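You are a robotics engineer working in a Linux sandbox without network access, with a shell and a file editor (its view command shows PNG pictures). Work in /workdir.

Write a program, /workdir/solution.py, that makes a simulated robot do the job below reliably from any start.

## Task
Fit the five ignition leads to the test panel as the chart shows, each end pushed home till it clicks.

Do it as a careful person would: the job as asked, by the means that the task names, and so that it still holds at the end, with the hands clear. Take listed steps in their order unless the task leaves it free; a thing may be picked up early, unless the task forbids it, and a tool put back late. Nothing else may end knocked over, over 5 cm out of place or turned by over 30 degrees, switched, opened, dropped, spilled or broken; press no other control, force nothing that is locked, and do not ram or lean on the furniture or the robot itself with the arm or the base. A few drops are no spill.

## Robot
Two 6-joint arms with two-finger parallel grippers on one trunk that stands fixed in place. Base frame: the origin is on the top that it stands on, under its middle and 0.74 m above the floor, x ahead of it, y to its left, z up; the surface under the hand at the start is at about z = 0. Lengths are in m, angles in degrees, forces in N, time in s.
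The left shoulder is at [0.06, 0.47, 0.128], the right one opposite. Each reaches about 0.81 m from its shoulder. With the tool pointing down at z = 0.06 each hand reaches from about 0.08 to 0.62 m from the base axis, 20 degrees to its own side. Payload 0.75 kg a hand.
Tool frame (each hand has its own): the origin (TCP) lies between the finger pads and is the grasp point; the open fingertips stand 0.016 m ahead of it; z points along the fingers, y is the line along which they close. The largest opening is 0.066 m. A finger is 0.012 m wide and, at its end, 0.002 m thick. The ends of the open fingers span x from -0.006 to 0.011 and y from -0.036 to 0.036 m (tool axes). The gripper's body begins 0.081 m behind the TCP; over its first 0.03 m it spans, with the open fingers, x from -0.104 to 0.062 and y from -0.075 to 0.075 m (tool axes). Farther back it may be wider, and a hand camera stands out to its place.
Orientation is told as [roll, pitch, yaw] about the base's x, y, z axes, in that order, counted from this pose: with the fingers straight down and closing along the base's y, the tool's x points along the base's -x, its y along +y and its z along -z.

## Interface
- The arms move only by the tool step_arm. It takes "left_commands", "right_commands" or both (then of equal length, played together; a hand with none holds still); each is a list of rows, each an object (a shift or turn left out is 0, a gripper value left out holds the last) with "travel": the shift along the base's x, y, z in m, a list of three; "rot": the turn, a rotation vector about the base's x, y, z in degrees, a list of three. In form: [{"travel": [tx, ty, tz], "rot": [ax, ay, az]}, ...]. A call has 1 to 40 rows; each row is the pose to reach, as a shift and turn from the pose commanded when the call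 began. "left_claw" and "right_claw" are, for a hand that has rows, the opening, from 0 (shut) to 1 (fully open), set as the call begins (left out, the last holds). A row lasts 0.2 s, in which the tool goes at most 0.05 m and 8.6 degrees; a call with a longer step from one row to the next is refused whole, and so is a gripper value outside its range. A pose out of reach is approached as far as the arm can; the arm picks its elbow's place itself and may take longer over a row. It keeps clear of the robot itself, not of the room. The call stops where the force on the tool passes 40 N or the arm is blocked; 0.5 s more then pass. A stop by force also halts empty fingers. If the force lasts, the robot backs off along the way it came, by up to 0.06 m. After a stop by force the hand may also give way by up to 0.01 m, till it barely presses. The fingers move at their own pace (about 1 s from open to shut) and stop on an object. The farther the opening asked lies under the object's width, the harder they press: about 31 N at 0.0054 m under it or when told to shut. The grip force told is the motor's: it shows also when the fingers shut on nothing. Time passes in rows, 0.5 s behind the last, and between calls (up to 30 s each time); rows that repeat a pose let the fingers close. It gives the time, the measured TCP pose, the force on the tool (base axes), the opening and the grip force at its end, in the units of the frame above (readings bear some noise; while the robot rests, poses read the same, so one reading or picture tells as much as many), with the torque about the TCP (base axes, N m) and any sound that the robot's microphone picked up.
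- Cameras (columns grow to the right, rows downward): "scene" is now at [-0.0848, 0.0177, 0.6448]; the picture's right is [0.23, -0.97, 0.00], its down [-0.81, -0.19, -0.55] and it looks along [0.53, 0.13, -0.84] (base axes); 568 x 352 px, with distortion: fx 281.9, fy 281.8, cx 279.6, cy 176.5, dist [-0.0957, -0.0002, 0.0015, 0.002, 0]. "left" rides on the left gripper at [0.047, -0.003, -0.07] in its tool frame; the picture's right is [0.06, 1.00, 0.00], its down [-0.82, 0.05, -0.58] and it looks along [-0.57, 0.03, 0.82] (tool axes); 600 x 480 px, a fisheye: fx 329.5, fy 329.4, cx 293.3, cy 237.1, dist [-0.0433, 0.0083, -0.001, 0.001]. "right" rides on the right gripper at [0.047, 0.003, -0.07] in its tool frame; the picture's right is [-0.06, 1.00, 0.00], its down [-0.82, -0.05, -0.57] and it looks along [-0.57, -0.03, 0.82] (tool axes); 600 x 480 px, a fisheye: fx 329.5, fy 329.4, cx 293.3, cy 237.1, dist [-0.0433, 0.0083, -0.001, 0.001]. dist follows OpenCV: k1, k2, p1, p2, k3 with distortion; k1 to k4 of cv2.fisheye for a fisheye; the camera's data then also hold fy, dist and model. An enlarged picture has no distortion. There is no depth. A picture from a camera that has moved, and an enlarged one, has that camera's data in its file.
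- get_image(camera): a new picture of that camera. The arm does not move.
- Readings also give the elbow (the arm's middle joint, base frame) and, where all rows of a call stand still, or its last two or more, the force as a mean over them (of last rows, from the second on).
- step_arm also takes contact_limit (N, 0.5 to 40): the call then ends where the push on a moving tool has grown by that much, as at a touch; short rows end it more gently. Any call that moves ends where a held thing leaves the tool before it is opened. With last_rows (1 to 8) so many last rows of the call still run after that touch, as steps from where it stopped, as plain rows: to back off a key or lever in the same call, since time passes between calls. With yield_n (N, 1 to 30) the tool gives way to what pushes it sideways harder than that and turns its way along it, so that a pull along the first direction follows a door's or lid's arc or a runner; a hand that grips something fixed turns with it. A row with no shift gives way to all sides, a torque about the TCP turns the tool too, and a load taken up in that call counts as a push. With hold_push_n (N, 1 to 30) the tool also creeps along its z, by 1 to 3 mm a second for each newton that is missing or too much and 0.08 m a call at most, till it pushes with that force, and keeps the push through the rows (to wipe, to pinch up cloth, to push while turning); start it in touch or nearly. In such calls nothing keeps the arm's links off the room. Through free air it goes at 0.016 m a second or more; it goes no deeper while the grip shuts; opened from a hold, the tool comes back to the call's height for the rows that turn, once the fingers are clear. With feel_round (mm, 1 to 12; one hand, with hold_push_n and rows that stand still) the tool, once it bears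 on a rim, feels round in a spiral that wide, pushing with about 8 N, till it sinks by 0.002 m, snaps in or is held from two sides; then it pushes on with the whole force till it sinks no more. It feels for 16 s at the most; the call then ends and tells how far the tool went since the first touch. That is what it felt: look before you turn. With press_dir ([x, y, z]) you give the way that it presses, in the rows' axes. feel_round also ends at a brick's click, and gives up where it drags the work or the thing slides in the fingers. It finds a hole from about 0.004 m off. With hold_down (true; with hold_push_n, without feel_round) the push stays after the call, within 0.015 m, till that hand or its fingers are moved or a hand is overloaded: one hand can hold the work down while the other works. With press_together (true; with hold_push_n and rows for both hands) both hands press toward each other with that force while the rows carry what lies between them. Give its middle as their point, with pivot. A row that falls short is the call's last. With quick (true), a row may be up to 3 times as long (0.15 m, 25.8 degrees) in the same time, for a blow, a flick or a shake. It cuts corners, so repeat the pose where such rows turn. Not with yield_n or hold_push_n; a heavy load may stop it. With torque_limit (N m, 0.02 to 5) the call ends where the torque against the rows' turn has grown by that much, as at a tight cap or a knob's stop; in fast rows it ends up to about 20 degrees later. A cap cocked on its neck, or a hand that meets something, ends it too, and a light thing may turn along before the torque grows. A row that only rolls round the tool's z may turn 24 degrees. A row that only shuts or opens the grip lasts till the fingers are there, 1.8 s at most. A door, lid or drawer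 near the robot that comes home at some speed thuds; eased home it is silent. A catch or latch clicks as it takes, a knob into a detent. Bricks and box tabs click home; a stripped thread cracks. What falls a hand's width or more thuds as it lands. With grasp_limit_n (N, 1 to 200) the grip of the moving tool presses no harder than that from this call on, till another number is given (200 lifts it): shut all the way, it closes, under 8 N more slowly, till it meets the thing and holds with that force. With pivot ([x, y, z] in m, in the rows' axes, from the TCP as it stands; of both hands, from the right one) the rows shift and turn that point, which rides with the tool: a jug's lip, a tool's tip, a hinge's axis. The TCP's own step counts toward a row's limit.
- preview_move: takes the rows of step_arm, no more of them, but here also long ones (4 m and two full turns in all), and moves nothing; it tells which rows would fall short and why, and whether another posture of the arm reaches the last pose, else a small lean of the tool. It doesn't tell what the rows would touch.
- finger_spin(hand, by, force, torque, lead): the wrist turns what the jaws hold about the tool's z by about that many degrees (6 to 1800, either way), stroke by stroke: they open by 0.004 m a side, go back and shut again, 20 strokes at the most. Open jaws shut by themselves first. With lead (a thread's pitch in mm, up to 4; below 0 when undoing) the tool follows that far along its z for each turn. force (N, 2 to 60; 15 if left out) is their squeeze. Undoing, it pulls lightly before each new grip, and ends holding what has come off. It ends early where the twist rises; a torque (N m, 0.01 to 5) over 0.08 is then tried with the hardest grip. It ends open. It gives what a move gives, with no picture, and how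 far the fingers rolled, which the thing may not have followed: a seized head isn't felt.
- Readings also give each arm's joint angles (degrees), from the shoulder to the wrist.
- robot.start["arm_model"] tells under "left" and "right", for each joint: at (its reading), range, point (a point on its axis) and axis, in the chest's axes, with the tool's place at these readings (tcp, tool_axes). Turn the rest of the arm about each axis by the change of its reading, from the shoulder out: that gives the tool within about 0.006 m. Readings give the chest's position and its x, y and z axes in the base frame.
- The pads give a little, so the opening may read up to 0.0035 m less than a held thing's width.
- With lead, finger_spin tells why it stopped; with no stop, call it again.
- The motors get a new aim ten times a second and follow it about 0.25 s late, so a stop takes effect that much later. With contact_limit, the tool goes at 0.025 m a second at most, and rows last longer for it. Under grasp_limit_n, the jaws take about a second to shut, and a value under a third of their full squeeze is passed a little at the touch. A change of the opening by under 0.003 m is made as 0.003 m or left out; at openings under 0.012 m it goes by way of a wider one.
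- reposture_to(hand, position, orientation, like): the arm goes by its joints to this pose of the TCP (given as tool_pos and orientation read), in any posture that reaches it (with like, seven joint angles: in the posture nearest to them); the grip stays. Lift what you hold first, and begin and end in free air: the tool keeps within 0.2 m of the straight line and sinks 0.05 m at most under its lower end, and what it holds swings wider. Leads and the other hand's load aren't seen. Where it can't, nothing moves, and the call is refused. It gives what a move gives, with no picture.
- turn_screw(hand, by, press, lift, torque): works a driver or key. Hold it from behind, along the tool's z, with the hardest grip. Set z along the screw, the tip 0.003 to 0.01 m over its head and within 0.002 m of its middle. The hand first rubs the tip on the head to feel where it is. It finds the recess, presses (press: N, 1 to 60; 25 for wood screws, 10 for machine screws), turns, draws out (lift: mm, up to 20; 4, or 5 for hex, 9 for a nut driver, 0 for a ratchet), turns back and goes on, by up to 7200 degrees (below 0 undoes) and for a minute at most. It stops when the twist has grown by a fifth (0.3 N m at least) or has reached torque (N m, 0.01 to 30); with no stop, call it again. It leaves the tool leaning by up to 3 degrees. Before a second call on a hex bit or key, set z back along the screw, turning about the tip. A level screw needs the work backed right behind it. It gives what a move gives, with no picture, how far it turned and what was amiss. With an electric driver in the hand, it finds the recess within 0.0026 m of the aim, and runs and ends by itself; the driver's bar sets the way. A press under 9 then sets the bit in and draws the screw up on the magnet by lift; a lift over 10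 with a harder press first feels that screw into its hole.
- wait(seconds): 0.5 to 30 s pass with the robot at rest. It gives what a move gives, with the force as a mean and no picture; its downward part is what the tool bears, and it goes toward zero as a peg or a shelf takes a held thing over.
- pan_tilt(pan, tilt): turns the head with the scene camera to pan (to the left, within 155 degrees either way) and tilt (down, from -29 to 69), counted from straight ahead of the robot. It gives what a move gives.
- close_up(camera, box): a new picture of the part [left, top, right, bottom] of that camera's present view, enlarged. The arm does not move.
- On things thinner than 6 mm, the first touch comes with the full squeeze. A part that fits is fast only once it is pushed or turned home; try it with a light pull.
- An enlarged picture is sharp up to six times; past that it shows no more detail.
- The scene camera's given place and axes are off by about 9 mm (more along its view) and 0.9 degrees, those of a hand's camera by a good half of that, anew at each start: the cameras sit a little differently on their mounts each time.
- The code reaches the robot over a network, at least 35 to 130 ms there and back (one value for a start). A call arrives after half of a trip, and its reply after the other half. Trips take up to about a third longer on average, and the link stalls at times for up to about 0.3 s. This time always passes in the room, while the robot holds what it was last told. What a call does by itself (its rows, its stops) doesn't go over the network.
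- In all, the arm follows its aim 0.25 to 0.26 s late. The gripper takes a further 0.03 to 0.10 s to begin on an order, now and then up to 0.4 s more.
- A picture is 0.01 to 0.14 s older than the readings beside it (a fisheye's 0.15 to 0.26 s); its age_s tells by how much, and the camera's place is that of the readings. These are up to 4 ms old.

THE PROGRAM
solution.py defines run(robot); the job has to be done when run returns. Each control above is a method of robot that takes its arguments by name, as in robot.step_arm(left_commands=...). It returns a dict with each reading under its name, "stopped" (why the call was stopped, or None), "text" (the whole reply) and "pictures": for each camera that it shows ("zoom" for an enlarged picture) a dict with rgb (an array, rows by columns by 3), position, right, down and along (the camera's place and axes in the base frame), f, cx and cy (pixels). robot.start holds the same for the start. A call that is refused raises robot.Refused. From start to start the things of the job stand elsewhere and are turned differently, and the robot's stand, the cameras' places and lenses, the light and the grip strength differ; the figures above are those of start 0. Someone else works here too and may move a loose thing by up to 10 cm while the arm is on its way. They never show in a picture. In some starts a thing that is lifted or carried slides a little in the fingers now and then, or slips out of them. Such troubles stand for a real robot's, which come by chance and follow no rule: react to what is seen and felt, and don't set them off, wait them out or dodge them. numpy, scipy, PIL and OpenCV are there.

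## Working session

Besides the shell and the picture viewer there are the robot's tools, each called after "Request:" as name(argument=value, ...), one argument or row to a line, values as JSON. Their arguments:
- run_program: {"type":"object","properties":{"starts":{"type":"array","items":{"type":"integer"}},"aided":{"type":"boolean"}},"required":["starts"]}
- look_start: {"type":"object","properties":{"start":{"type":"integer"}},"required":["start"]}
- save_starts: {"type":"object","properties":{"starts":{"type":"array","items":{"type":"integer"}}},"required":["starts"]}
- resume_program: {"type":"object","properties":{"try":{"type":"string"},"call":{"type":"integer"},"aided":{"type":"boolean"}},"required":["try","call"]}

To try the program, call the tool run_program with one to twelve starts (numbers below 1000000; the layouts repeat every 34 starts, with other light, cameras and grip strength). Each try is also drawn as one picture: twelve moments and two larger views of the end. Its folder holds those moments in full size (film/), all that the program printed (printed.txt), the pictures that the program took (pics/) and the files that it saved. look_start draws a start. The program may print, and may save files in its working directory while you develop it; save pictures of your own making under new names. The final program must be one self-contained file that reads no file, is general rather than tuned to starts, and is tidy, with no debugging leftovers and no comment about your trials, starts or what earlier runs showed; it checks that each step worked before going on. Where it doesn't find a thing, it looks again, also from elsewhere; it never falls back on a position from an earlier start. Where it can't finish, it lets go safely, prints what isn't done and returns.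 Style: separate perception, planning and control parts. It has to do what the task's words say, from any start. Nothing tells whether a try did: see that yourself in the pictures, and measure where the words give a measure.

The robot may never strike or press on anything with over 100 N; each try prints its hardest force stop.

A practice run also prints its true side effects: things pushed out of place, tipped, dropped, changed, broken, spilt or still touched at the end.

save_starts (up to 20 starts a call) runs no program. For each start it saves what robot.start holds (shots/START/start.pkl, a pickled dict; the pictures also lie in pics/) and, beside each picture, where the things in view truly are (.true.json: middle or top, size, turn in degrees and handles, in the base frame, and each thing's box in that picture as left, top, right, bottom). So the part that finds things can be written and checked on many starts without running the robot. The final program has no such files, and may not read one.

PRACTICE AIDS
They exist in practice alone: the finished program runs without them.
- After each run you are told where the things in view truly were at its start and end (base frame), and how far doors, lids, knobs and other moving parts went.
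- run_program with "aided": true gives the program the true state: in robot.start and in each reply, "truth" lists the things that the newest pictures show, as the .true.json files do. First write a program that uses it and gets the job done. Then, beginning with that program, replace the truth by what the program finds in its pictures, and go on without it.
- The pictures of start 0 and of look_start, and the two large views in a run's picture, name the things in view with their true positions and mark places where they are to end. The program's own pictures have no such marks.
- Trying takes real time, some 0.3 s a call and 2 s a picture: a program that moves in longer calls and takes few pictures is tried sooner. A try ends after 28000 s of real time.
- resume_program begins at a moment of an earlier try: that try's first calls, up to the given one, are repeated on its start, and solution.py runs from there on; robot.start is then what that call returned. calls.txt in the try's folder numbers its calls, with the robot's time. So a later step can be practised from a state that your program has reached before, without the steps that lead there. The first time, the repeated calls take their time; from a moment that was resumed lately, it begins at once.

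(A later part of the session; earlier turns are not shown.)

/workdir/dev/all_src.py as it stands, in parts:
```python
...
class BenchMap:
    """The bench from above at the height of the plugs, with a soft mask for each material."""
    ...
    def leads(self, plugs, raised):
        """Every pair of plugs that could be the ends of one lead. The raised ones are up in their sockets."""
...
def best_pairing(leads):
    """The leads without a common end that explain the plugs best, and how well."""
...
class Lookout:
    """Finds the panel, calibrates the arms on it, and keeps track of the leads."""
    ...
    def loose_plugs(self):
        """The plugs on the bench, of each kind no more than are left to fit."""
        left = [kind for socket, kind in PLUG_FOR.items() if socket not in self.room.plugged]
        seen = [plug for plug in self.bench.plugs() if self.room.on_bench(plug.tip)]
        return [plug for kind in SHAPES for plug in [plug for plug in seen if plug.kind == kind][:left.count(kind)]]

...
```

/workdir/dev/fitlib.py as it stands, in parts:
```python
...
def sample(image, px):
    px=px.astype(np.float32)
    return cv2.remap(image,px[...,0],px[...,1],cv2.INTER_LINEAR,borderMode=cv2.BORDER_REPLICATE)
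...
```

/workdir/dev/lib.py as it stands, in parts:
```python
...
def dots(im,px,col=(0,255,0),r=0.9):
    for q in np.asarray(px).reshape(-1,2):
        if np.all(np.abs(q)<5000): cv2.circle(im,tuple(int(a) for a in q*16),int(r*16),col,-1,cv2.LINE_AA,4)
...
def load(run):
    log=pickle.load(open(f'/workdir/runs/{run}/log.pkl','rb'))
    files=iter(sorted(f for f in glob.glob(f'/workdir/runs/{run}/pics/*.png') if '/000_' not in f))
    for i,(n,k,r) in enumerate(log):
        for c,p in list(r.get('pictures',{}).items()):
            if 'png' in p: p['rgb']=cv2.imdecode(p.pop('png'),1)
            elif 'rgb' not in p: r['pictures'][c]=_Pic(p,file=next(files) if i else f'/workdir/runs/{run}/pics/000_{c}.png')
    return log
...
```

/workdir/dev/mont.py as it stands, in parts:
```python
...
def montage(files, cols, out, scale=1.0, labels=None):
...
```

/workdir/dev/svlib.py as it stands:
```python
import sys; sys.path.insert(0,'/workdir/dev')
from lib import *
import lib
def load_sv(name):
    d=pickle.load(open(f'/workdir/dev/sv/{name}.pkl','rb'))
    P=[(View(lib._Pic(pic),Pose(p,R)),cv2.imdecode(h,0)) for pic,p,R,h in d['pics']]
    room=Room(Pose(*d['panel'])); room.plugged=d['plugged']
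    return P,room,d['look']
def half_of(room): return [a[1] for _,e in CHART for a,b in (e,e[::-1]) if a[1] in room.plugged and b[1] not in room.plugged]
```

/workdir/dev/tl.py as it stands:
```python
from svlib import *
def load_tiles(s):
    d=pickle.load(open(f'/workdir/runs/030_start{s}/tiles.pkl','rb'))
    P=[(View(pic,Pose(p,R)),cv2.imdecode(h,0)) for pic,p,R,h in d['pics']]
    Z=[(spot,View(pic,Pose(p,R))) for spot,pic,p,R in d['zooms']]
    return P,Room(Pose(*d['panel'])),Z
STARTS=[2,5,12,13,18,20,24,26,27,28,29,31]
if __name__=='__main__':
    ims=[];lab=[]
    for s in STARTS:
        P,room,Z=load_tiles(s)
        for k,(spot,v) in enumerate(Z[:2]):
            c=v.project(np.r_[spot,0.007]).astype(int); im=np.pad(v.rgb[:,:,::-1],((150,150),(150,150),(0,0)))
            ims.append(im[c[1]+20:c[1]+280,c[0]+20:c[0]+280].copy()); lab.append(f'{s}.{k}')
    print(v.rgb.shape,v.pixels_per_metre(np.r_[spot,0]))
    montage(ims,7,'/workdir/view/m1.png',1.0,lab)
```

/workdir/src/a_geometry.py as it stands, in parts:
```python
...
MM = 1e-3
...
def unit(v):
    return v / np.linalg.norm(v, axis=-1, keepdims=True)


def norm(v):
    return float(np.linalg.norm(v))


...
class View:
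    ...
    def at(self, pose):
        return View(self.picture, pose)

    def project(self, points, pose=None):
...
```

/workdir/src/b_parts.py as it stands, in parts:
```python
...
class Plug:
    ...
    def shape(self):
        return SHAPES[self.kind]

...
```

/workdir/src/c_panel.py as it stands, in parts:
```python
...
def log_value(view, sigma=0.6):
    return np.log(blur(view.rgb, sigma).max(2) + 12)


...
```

```bash
cd /workdir; cat dev/tiles.py | head -50; cat > dev/ov1.py <<'EOF'
from tl import *
def path_of(lead):
    a,b=lead.ends
    body=lambda p: np.array([p.at(d)[:2] for d in np.arange(p.shape.length,p.shape.nose,-5*MM)[1:]])
    return np.r_[body(a)[::-1],lead.course,body(b)],len(body(a)),len(body(b))
def crossings(first,second):
    def sides(path,others):
        return np.einsum('ik,ijk->ij',np.diff(path,axis=0)[:,::-1]*[1,-1],others[None]-path[:-1,None])>0
    return np.argwhere(np.diff(sides(first,second),axis=1)&np.diff(sides(second,first),axis=1).T)
out={}
for s in STARTS:
    P,room,Z=load_tiles(s); B=BenchMap(P); L=Lookout(None,{}); L.room=room; L.bench=B
    plugs=L.loose_plugs(); gain,leads=best_pairing(B.leads(plugs,[]))
    res=[]
    for a,b in itertools.combinations([l for l in leads if len(l.course)],2):
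        pa,pb=path_of(a),path_of(b)
        for i,j in crossings(pa[0],pb[0]): res.append((pa,pb,i,j))
    print(s,len(plugs),[round(l.cost) for l in leads],[(np.round(pa[0][i]*1000),i,j) for pa,pb,i,j in res],[np.round(z[0]*1000) for z in Z])
    out[s]=res
pickle.dump(out,open('/workdir/dev/ov1.pkl','wb'))
EOF
cd dev; time python ov1.py
```

```text
def run(robot):
    import pickle
    job = Job(robot)
    for arm in job.arms.values():
        arm.follow(line(arm.model, arm.angles, arm.model.posture(arm.parking)), opening=36 * MM)
    L = job.lookout
    room = L.find_panel()
    P = L.bench_pictures(job.arms["left"], 0)
    L.bench = BenchMap(P)
    plugs = L.loose_plugs()
    leads = best_pairing(L.bench.leads(plugs, []))[1]
    full = [np.r_[np.linspace(l.ends[0].tip, l.ends[0].rear, 12)[:, :2], l.course, np.linspace(l.ends[1].rear, l.ends[1].tip, 12)[:, :2]] for l in leads]
    spots = []
    for a, b in itertools.combinations(full, 2):
        d = cdist(a, b)
        for i in np.argsort(d.min(1)):
            if d[i].min() < 7 * MM and all(norm(a[i] - s) > 45 * MM for s in spots):
                spots.append(a[i])
    zooms = []
    for s in spots[:10]:
        v = L.scene_picture(np.r_[s, 7 * MM] + grid((X_AXIS, 0.07, 0.07), (Y_AXIS, 0.07, 0.07)))
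        zooms.append((s, dict(v.picture), v.pose.p, v.pose.R))
    pickle.dump(dict(pics=[(dict(v.picture), v.pose.p, v.pose.R, cv2.imencode('.png', h)[1]) for v, h in P], zooms=zooms,
                     panel=(room.panel.p, room.panel.R), plugged={}, look=0), open("tiles.pkl", "wb"))
    print(len(plugs), [round(l.cost) for l in leads], len(spots))
2 8 [6, 3, 2] [(array([262., 327.]), np.int64(70), np.int64(46)), (array([304., 312.]), np.int64(79), np.int64(35))] [array([309., 311.]), array([262., 327.])]
5 10 [3, 2, 2, 4, 5] [(array([424., 344.]), np.int64(10), np.int64(23)), (array([390., 374.]), np.int64(78), np.int64(32))] [array([424., 344.]), array([470., 403.]), array([390., 374.])]
12 10 [2, 3, 2, 3, 19] [(array([176., 243.]), np.int64(56), np.int64(14)), (array([ 254., -363.]), np.int64(34), np.int64(34)), (array([ 231., -352.]), np.int64(39), np.int64(38)), (array([ 231., -352.]), np.int64(39), np.int64(39)), (array([ 216., -350.]), np.int64(42), np.int64(42))] [array([181., 244.]), array([ 231., -352.])]
13 10 [2, 2, 2, 2, 3] [(array([205., 218.]), np.int64(33), np.int64(25)), (array([280., 225.]), np.int64(69), np.int64(10))] [array([280., 225.]), array([195., 274.]), array([205., 218.])]
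18 10 [8, 4, 3, 3, 17] [(array([418., 289.]), np.int64(23), np.int64(68)), (array([314., 285.]), np.int64(46), np.int64(47))] [array([314., 285.]), array([413., 288.])]
20 10 [3, 3, 3, 3, 3] [(array([433., 447.]), np.int64(9), np.int64(23)), (array([401., 473.]), np.int64(82), np.int64(31))] [array([428., 444.]), array([483., 478.])]
24 10 [3, 3, 3, 3, 10] [(array([157., 209.]), np.int64(76), np.int64(45)), (array([182., 193.]), np.int64(82), np.int64(39))] [array([182., 193.]), array([286., 197.]), array([ 227., -319.])]
26 10 [2, 7, 3, 3, 5] [(array([206., 116.]), np.int64(23), np.int64(42))] [array([202., 113.])]
27 10 [2, 3, 3, 3, 4] [(array([392., 403.]), np.int64(27), np.int64(89)), (array([357., 324.]), np.int64(18), np.int64(67)), (array([306., 302.]), np.int64(29), np.int64(27)), (array([330., 282.]), np.int64(63), np.int64(21)), (array([348., 323.]), np.int64(72), np.int64(66))] [array([387., 401.]), array([330., 282.]), array([357., 324.])]
28 10 [2, 3, 3, 2, 12] [(array([270., 258.]), np.int64(68), np.int64(51)), (array([342., 213.]), np.int64(85), np.int64(24)), (array([ 241., -289.]), np.int64(67), np.int64(51)), (array([ 296., -332.]), np.int64(81), np.int64(29))] [array([280., 200.]), array([275., 256.]), array([345., 211.]), array([ 296., -332.]), array([ 241., -289.])]
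29 10 [2, 2, 2, 4, 5] [(array([185., 313.]), np.int64(53), np.int64(37)), (array([190., 313.]), np.int64(54), np.int64(37)), (array([156., 271.]), np.int64(40), np.int64(12)), (array([167., 307.]), np.int64(49), np.int64(77)), (array([223., 301.]), np.int64(61), np.int64(89))] [array([190., 313.]), array([156., 271.]), array([243., 302.])]
31 10 [2, 3, 2, 28, 5] [] []
real	0m22.307s
user	0m21.984s
sys	0m0.634s
```

```bash
cd /workdir; cat > dev/ov2.py <<'EOF'
from tl import *
out=pickle.load(open('/workdir/dev/ov1.pkl','rb'))
def roughness(view,path,k,half=3):
    stretch=path[max(k-half,0):k+half+2]
    t=np.linspace(-1,1,len(stretch)); fit=np.polyfit(t,stretch,2)
    tt=np.linspace(-1,1,10*len(stretch))[:,None]
    pts=np.polyval(fit,tt); nrm=unit(np.gradient(pts,axis=0))[:,::-1]*[1,-1]
    lines=pts+np.arange(-2.5,2.6,0.5)[:,None,None]*MM*nrm
    px=view.project(np.pad(lines,((0,0),(0,0),(0,1)),constant_values=7*MM))
    prof=sample(log_value(view),px)
    g=np.abs(prof[:,3:]-prof[:,:-3]).max(1)
    return g.min(),np.sort(g)[2],px[g.argmin()]
ims=[];lab=[]
for s in STARTS:
    P,room,Z=load_tiles(s)
    for pa,pb,i,j in out[s]:
        spot=pa[0][i]; v=min(Z,key=lambda z:norm(z[0]-spot))[1]
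        ra,rb=roughness(v,pa[0],i),roughness(v,pb[0],j)
        c=v.project(np.r_[spot,0.007]).astype(int); H=55;S=2
        im=cv2.resize(np.pad(v.rgb[:,:,::-1],((H,H),(H,H),(0,0)))[c[1]:c[1]+2*H,c[0]:c[0]+2*H],None,fx=S,fy=S,interpolation=cv2.INTER_CUBIC)
        dots(im,(ra[2][[0,1,2,-3,-2,-1]]-c+H)*S,(255,0,0),2); dots(im,(rb[2][[0,1,2,-3,-2,-1]]-c+H)*S,(0,255,0),2)
        pl=lambda p,k:'P' if k<p[1]+1 or k>=len(p[0])-p[2]-2 else ''
        ims.append(im); lab.append(f'{s} b{ra[0]*100:.0f}{pl(pa,i)} g{rb[0]*100:.0f}{pl(pb,j)}')
montage(ims,7,'/workdir/view/m1.png',1.0,lab)
EOF
cd dev; python ov2.py
```

```text
(no output)
```

View /workdir/view/m1.png

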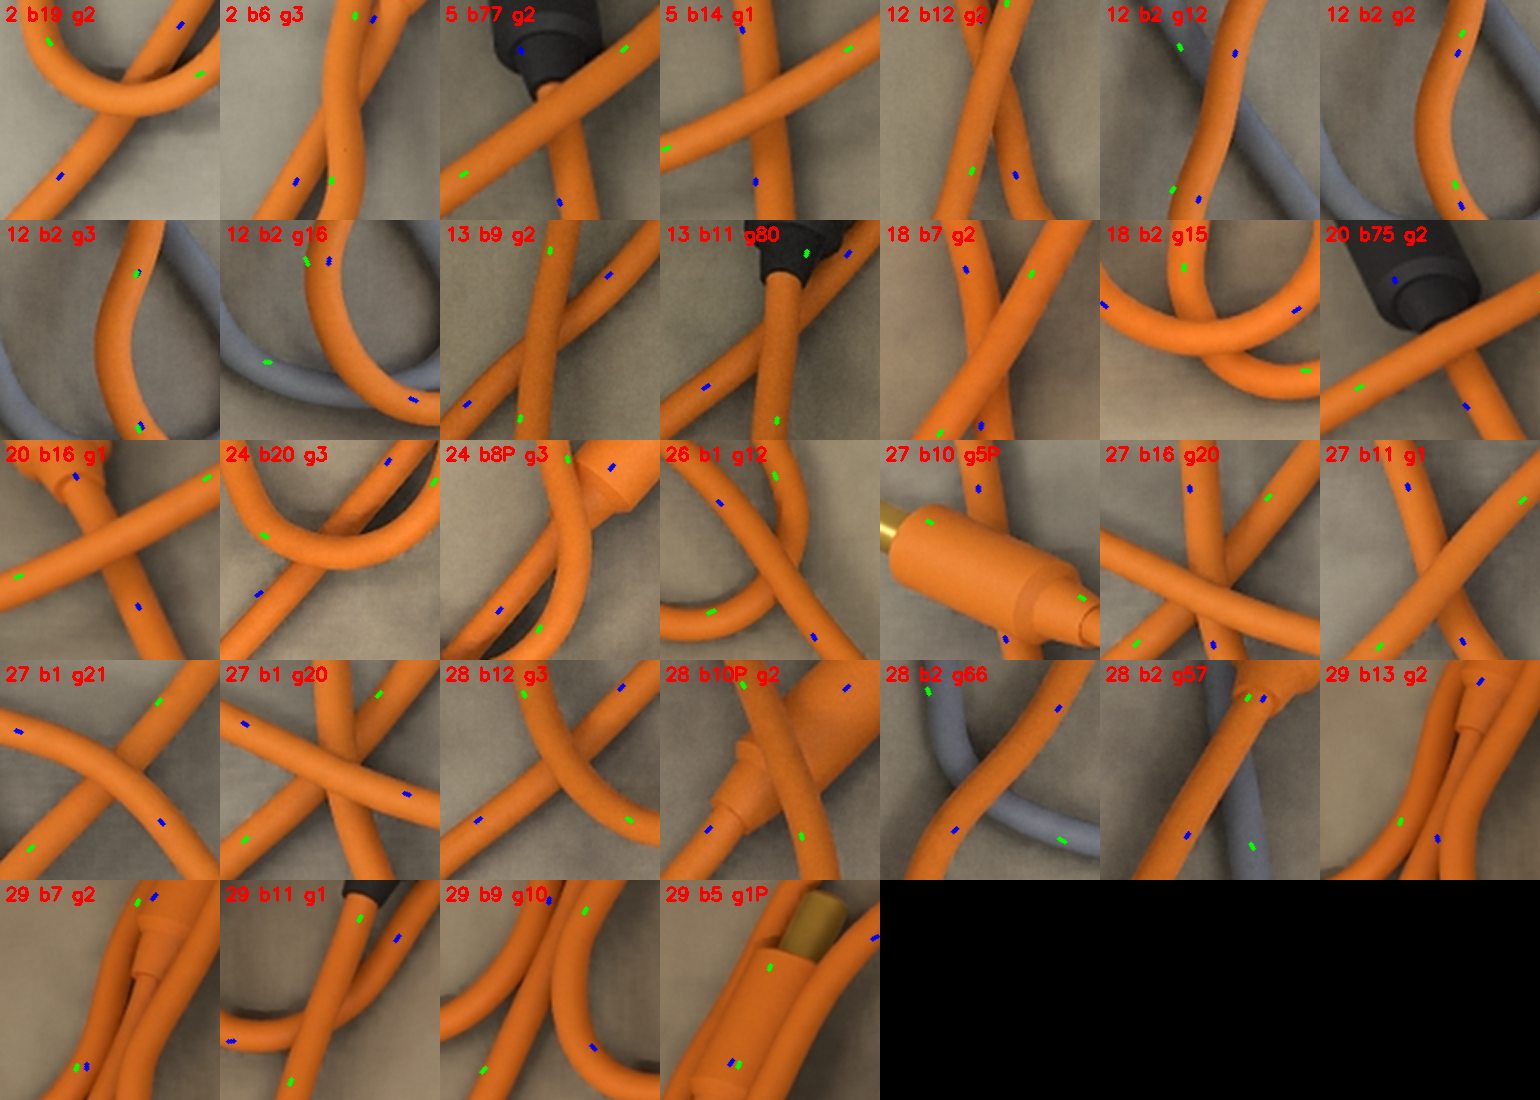

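```bash
cd /workdir; cat > dev/lay3.py <<'EOF'
from tl import *
data={}
for s in STARTS: data[s]=load_tiles(s)[:2]
for f in sorted(glob.glob('/workdir/dev/sv/02*_start*.pkl')):
    n=os.path.basename(f)[:-4]; s=int(n.split('_')[1][5:])%34
    if s not in data: data[s]=load_sv(n)[:2]
out={}
for s,(P,room) in sorted(data.items()):
    try: B=BenchMap(P)
    except Exception as e: print(s,'no pics'); continue
    L=Lookout(None,{}); L.room=room; L.bench=B
    plugs=L.loose_plugs(); gain,leads=best_pairing(B.leads(plugs,[]))
    out[s]=[([(p.kind,p.tip,p.axis) for p in l.ends],l.cost,l.course) for l in leads],(room.panel.p,room.panel.R)
pickle.dump(out,open('/workdir/dev/lay3.pkl','wb')); print(list(out))
EOF
cd dev; python lay3.py; cat lay2.py; ls ../shots/3 ../shots/3/pics
```

```text
from lib import *
ims=[]
for s in range(34):
    T=json.load(open(glob.glob(f'/workdir/shots/{s}/pics/*scene.true.json')[0]))
    if s==0: print([ {k:t[k] for k in t if k!='box'} for t in (T if isinstance(T,list) else T['things'])][:3])
    st=pickle.load(open(f'/workdir/shots/{s}/start.pkl','rb'))
    v=View(st['pictures']['scene'])
    x,y=np.meshgrid(np.arange(0.64,0.02,-0.002),np.arange(0.62,-0.55,-0.002),indexing='ij')
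    px=v.project(np.stack([x,y,0*x+0.005],-1)).astype(np.float32)
    ims.append(cv2.remap(v.rgb[:,:,::-1].copy(),px[...,0],px[...,1],cv2.INTER_CUBIC)[:, :300])
montage(ims,7,'/workdir/view/m1.png',0.9,[str(s) for s in range(34)])
../shots/3:
pics
start.pkl

../shots/3/pics:
000_left.json
000_left.png
000_left.true.json
000_right.json
000_right.png
000_right.true.json
000_scene.json
000_scene.png
000_scene.true.json[ WARN:0@0.244] global loadsave.cpp:275 findDecoder imread_('/workdir/runs/028_start35/pics/037_zoom.png'): can't open/read file: check file path/integrity
Traceback (most recent call last):
  File "/workdir/dev/lay3.py", line 6, in <module>
    if s not in data: data[s]=load_sv(n)[:2]
                              ~~~~~~~^^^
  File "/workdir/dev/svlib.py", line 6, in load_sv
    P=[(View(lib._Pic(pic),Pose(p,R)),cv2.imdecode(h,0)) for pic,p,R,h in d['pics']]
        ~~~~^^^^^^^^^^^^^^^^^^^^^^^^^
  File "/workdir/dev/all_src.py", line 108, in __init__
    self.rgb = np.asarray(picture["rgb"])
                          ~~~~~~~^^^^^^^
  File "/workdir/dev/lib.py", line 13, in __missing__
    if k=='rgb': return np.ascontiguousarray(cv2.imread(s['file'])[:,:,::-1])
                                             ~~~~~~~~~~~~~~~~~~~~~^^^^^^^^^^
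TypeError: 'NoneType' object is not subscriptable
```

```bash
cd /workdir/dev; rm -rf sv/* svc bp_*.pkl; python lay2.py
```

```text
[{'name': 'orange plug lead', 'centre': [0.218, 0.046, 0.003], 'corners': [[0.148, 0.005, 0.003], [0.159, -0.016, 0.003], [0.299, 0.082, 0.009], [0.279, 0.12, 0.008]], 'top_z': 0.009}, {'name': 'orange tower plug', 'centre': [0.3, 0.136, 0.008], 'size': [0.015, 0.015, 0.042], 'yaw': -52.0, 'tilt': 90, 'foot_top_z': [0.0, 0.015]}, {'name': 'spark plug boot', 'centre': [0.326, 0.103, 0.009], 'size': [0.017, 0.017, 0.058], 'yaw': -52.0, 'tilt': 90, 'foot_top_z': [0.0, 0.017]}]
```

View /workdir/view/m1.png

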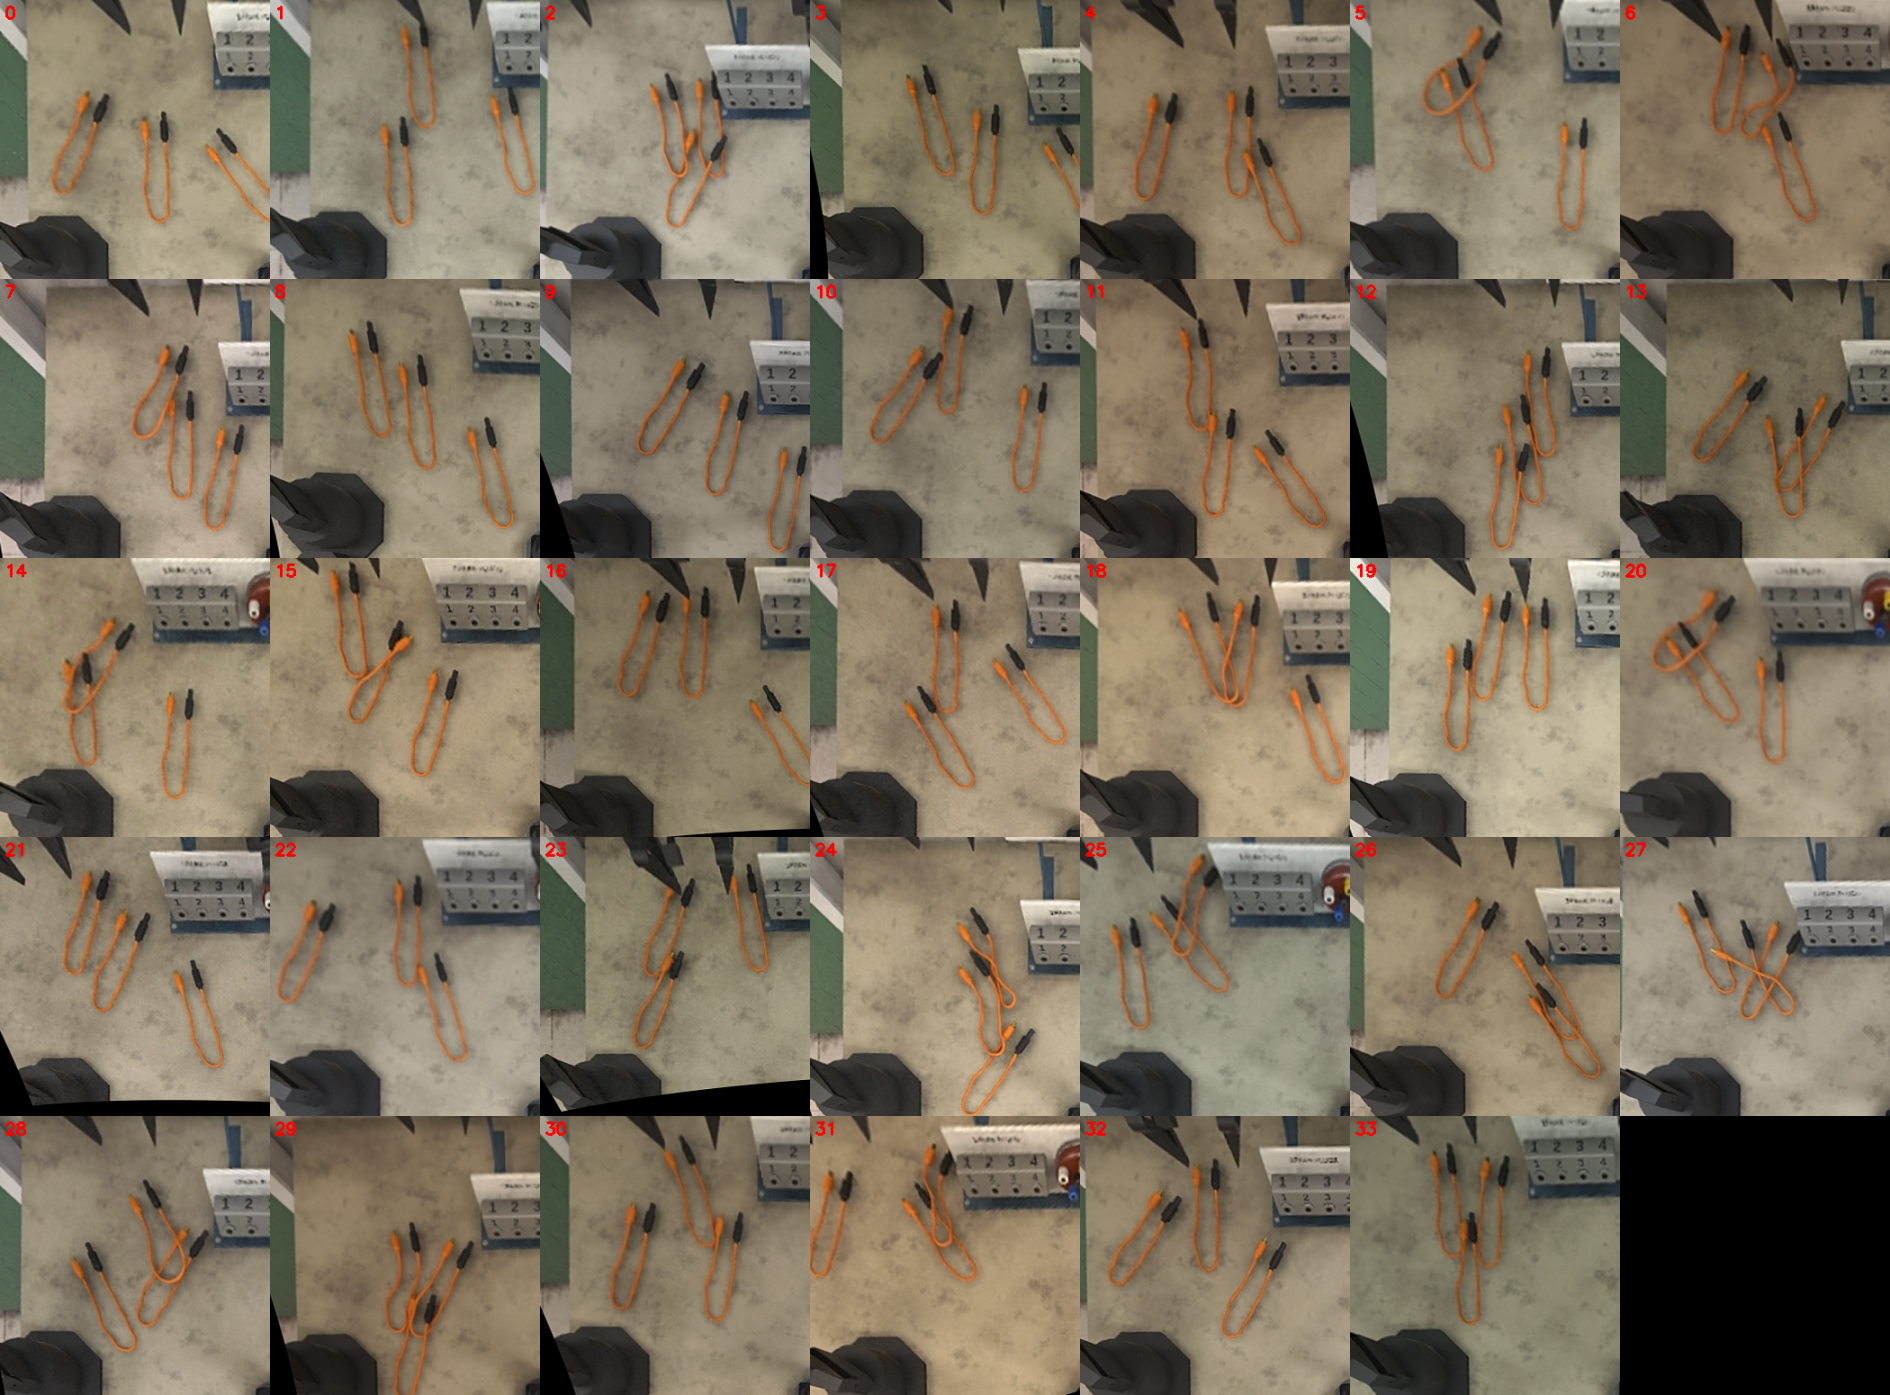

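```bash
cd /workdir; python - <<'EOF'
import glob,collections
import numpy as np
op=collections.defaultdict(list); ratings=[]
for f in sorted(glob.glob('runs/02[89]_*/notes.txt')):
    kind=None;first=False;L=open(f).read().splitlines()
    for n,l in enumerate(L):
        w=l.split()
        if len(w)>3 and w[1] in('left','right') and w[2] in('boot','orange','grey'): kind=w[2];first=True
        if len(w)>2 and w[1]=='held' and first: op[kind].append(float(w[2])*1000); first=False; ratings.append([float(x) for x in L[n-1].split()[2:4]])
for k,v in op.items(): v=np.sort(v); print(k,len(v),v[:6],np.median(v),v[-6:])
r=np.array(ratings); print(np.percentile(r,[0,2,10,50],axis=0))
EOF
grep -h SETBACK runs/02[89]_*/notes.txt | cut -d' ' -f3- | cut -c1-60 | sort | uniq -c; grep -B9 -A2 "not seen between" runs/029_start{52,78}/notes.txt | cut -d- -f2- | cut -c1-150
```

```text
boot 100 [14.4 14.4 14.5 14.5 14.5 14.5] 15.4 [15.6 15.6 15.7 15.7 15.8 15.9]
orange 104 [12.5 12.5 12.5 12.6 12.6 12.6] 12.8 [13.6 13.6 13.6 13.7 13.7 13.8]
grey 49 [12.5 12.6 12.6 12.6 12.6 12.6] 13.100000000000001 [13.6 13.6 13.6 13.7 13.7 13.7]
[[0.39   0.62  ]
 [0.4804 0.77  ]
 [0.55   0.85  ]
 [0.67   0.95  ]]
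      1 the fingers do not hold the plug by its body
      1 the fingers hold nothing
      1 the left arm was stopped in row 17 (left hand): the held thi
      1 the left arm was stopped in row 19 (left hand): the force on
     10 the plug is no longer where it was seen
      3 the plug is not seen between the fingers
      1 the right arm was stopped in row 2 (right hand): the force o
      2 the right arm was stopped in row 3 (right hand): the force o
[238]    off [ 0.1 -0.1 -3.4]
[240]     gap white 0.09 0 True
[242] survey 0 3 plugs [(3, -3), (-1, 3)] [32.4]
[242] left orange white [ 44.7 346.5   7.5] 6  0.8
[244]     rating 0.7 0.9
[244]   lying [-2.6 -1.8  3.2] 2 [404.7 266.4  10.7]
[244]   grip 26 0 0.034 [5. 7.] [11.8  1.6 -1. ] 0.65
[246]   down [ 0.9 -1.8  0.4] [-0.2 -0.1  5.6]
[250]     rating 0.58 0.6
runs/029_start52/notes.txt:[255] SETBACK the plug is not seen between the fingers
[257]     gap white 0.09 0 True
[259] survey 0 3 plugs [(3, -3), (-1, 3)] [32.5]
-
[153]    off [ 0.7 -0.1 -3.2]
[156] survey 0 6 plugs [(2, -3), (3, -3), (17, -3)] []
[159] survey 0 6 plugs [(2, -3), (3, -3), (17, -3)] []
[159] right grey coil [ -13.5 -123.5    7.5] -27  1.8
[161]     rating 0.74 0.87
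[161]   lying [-3.8  2.2  2.2] -1 [ 391.3 -248.8    9.7]
[161]   grip 33 0 0.031 [5. 5.] [10.5 -5.7 -0.2] 0.17
[163]   down [-0.4  0.6  0.1] [-2.8  0.1  9.1]
[167]     rating 0.35 0.48
runs/029_start78/notes.txt:[172] SETBACK the plug is not seen between the fingers
[174]     gap coil 0.15 1 True
[174]     gap middle 0.16 1 True
```

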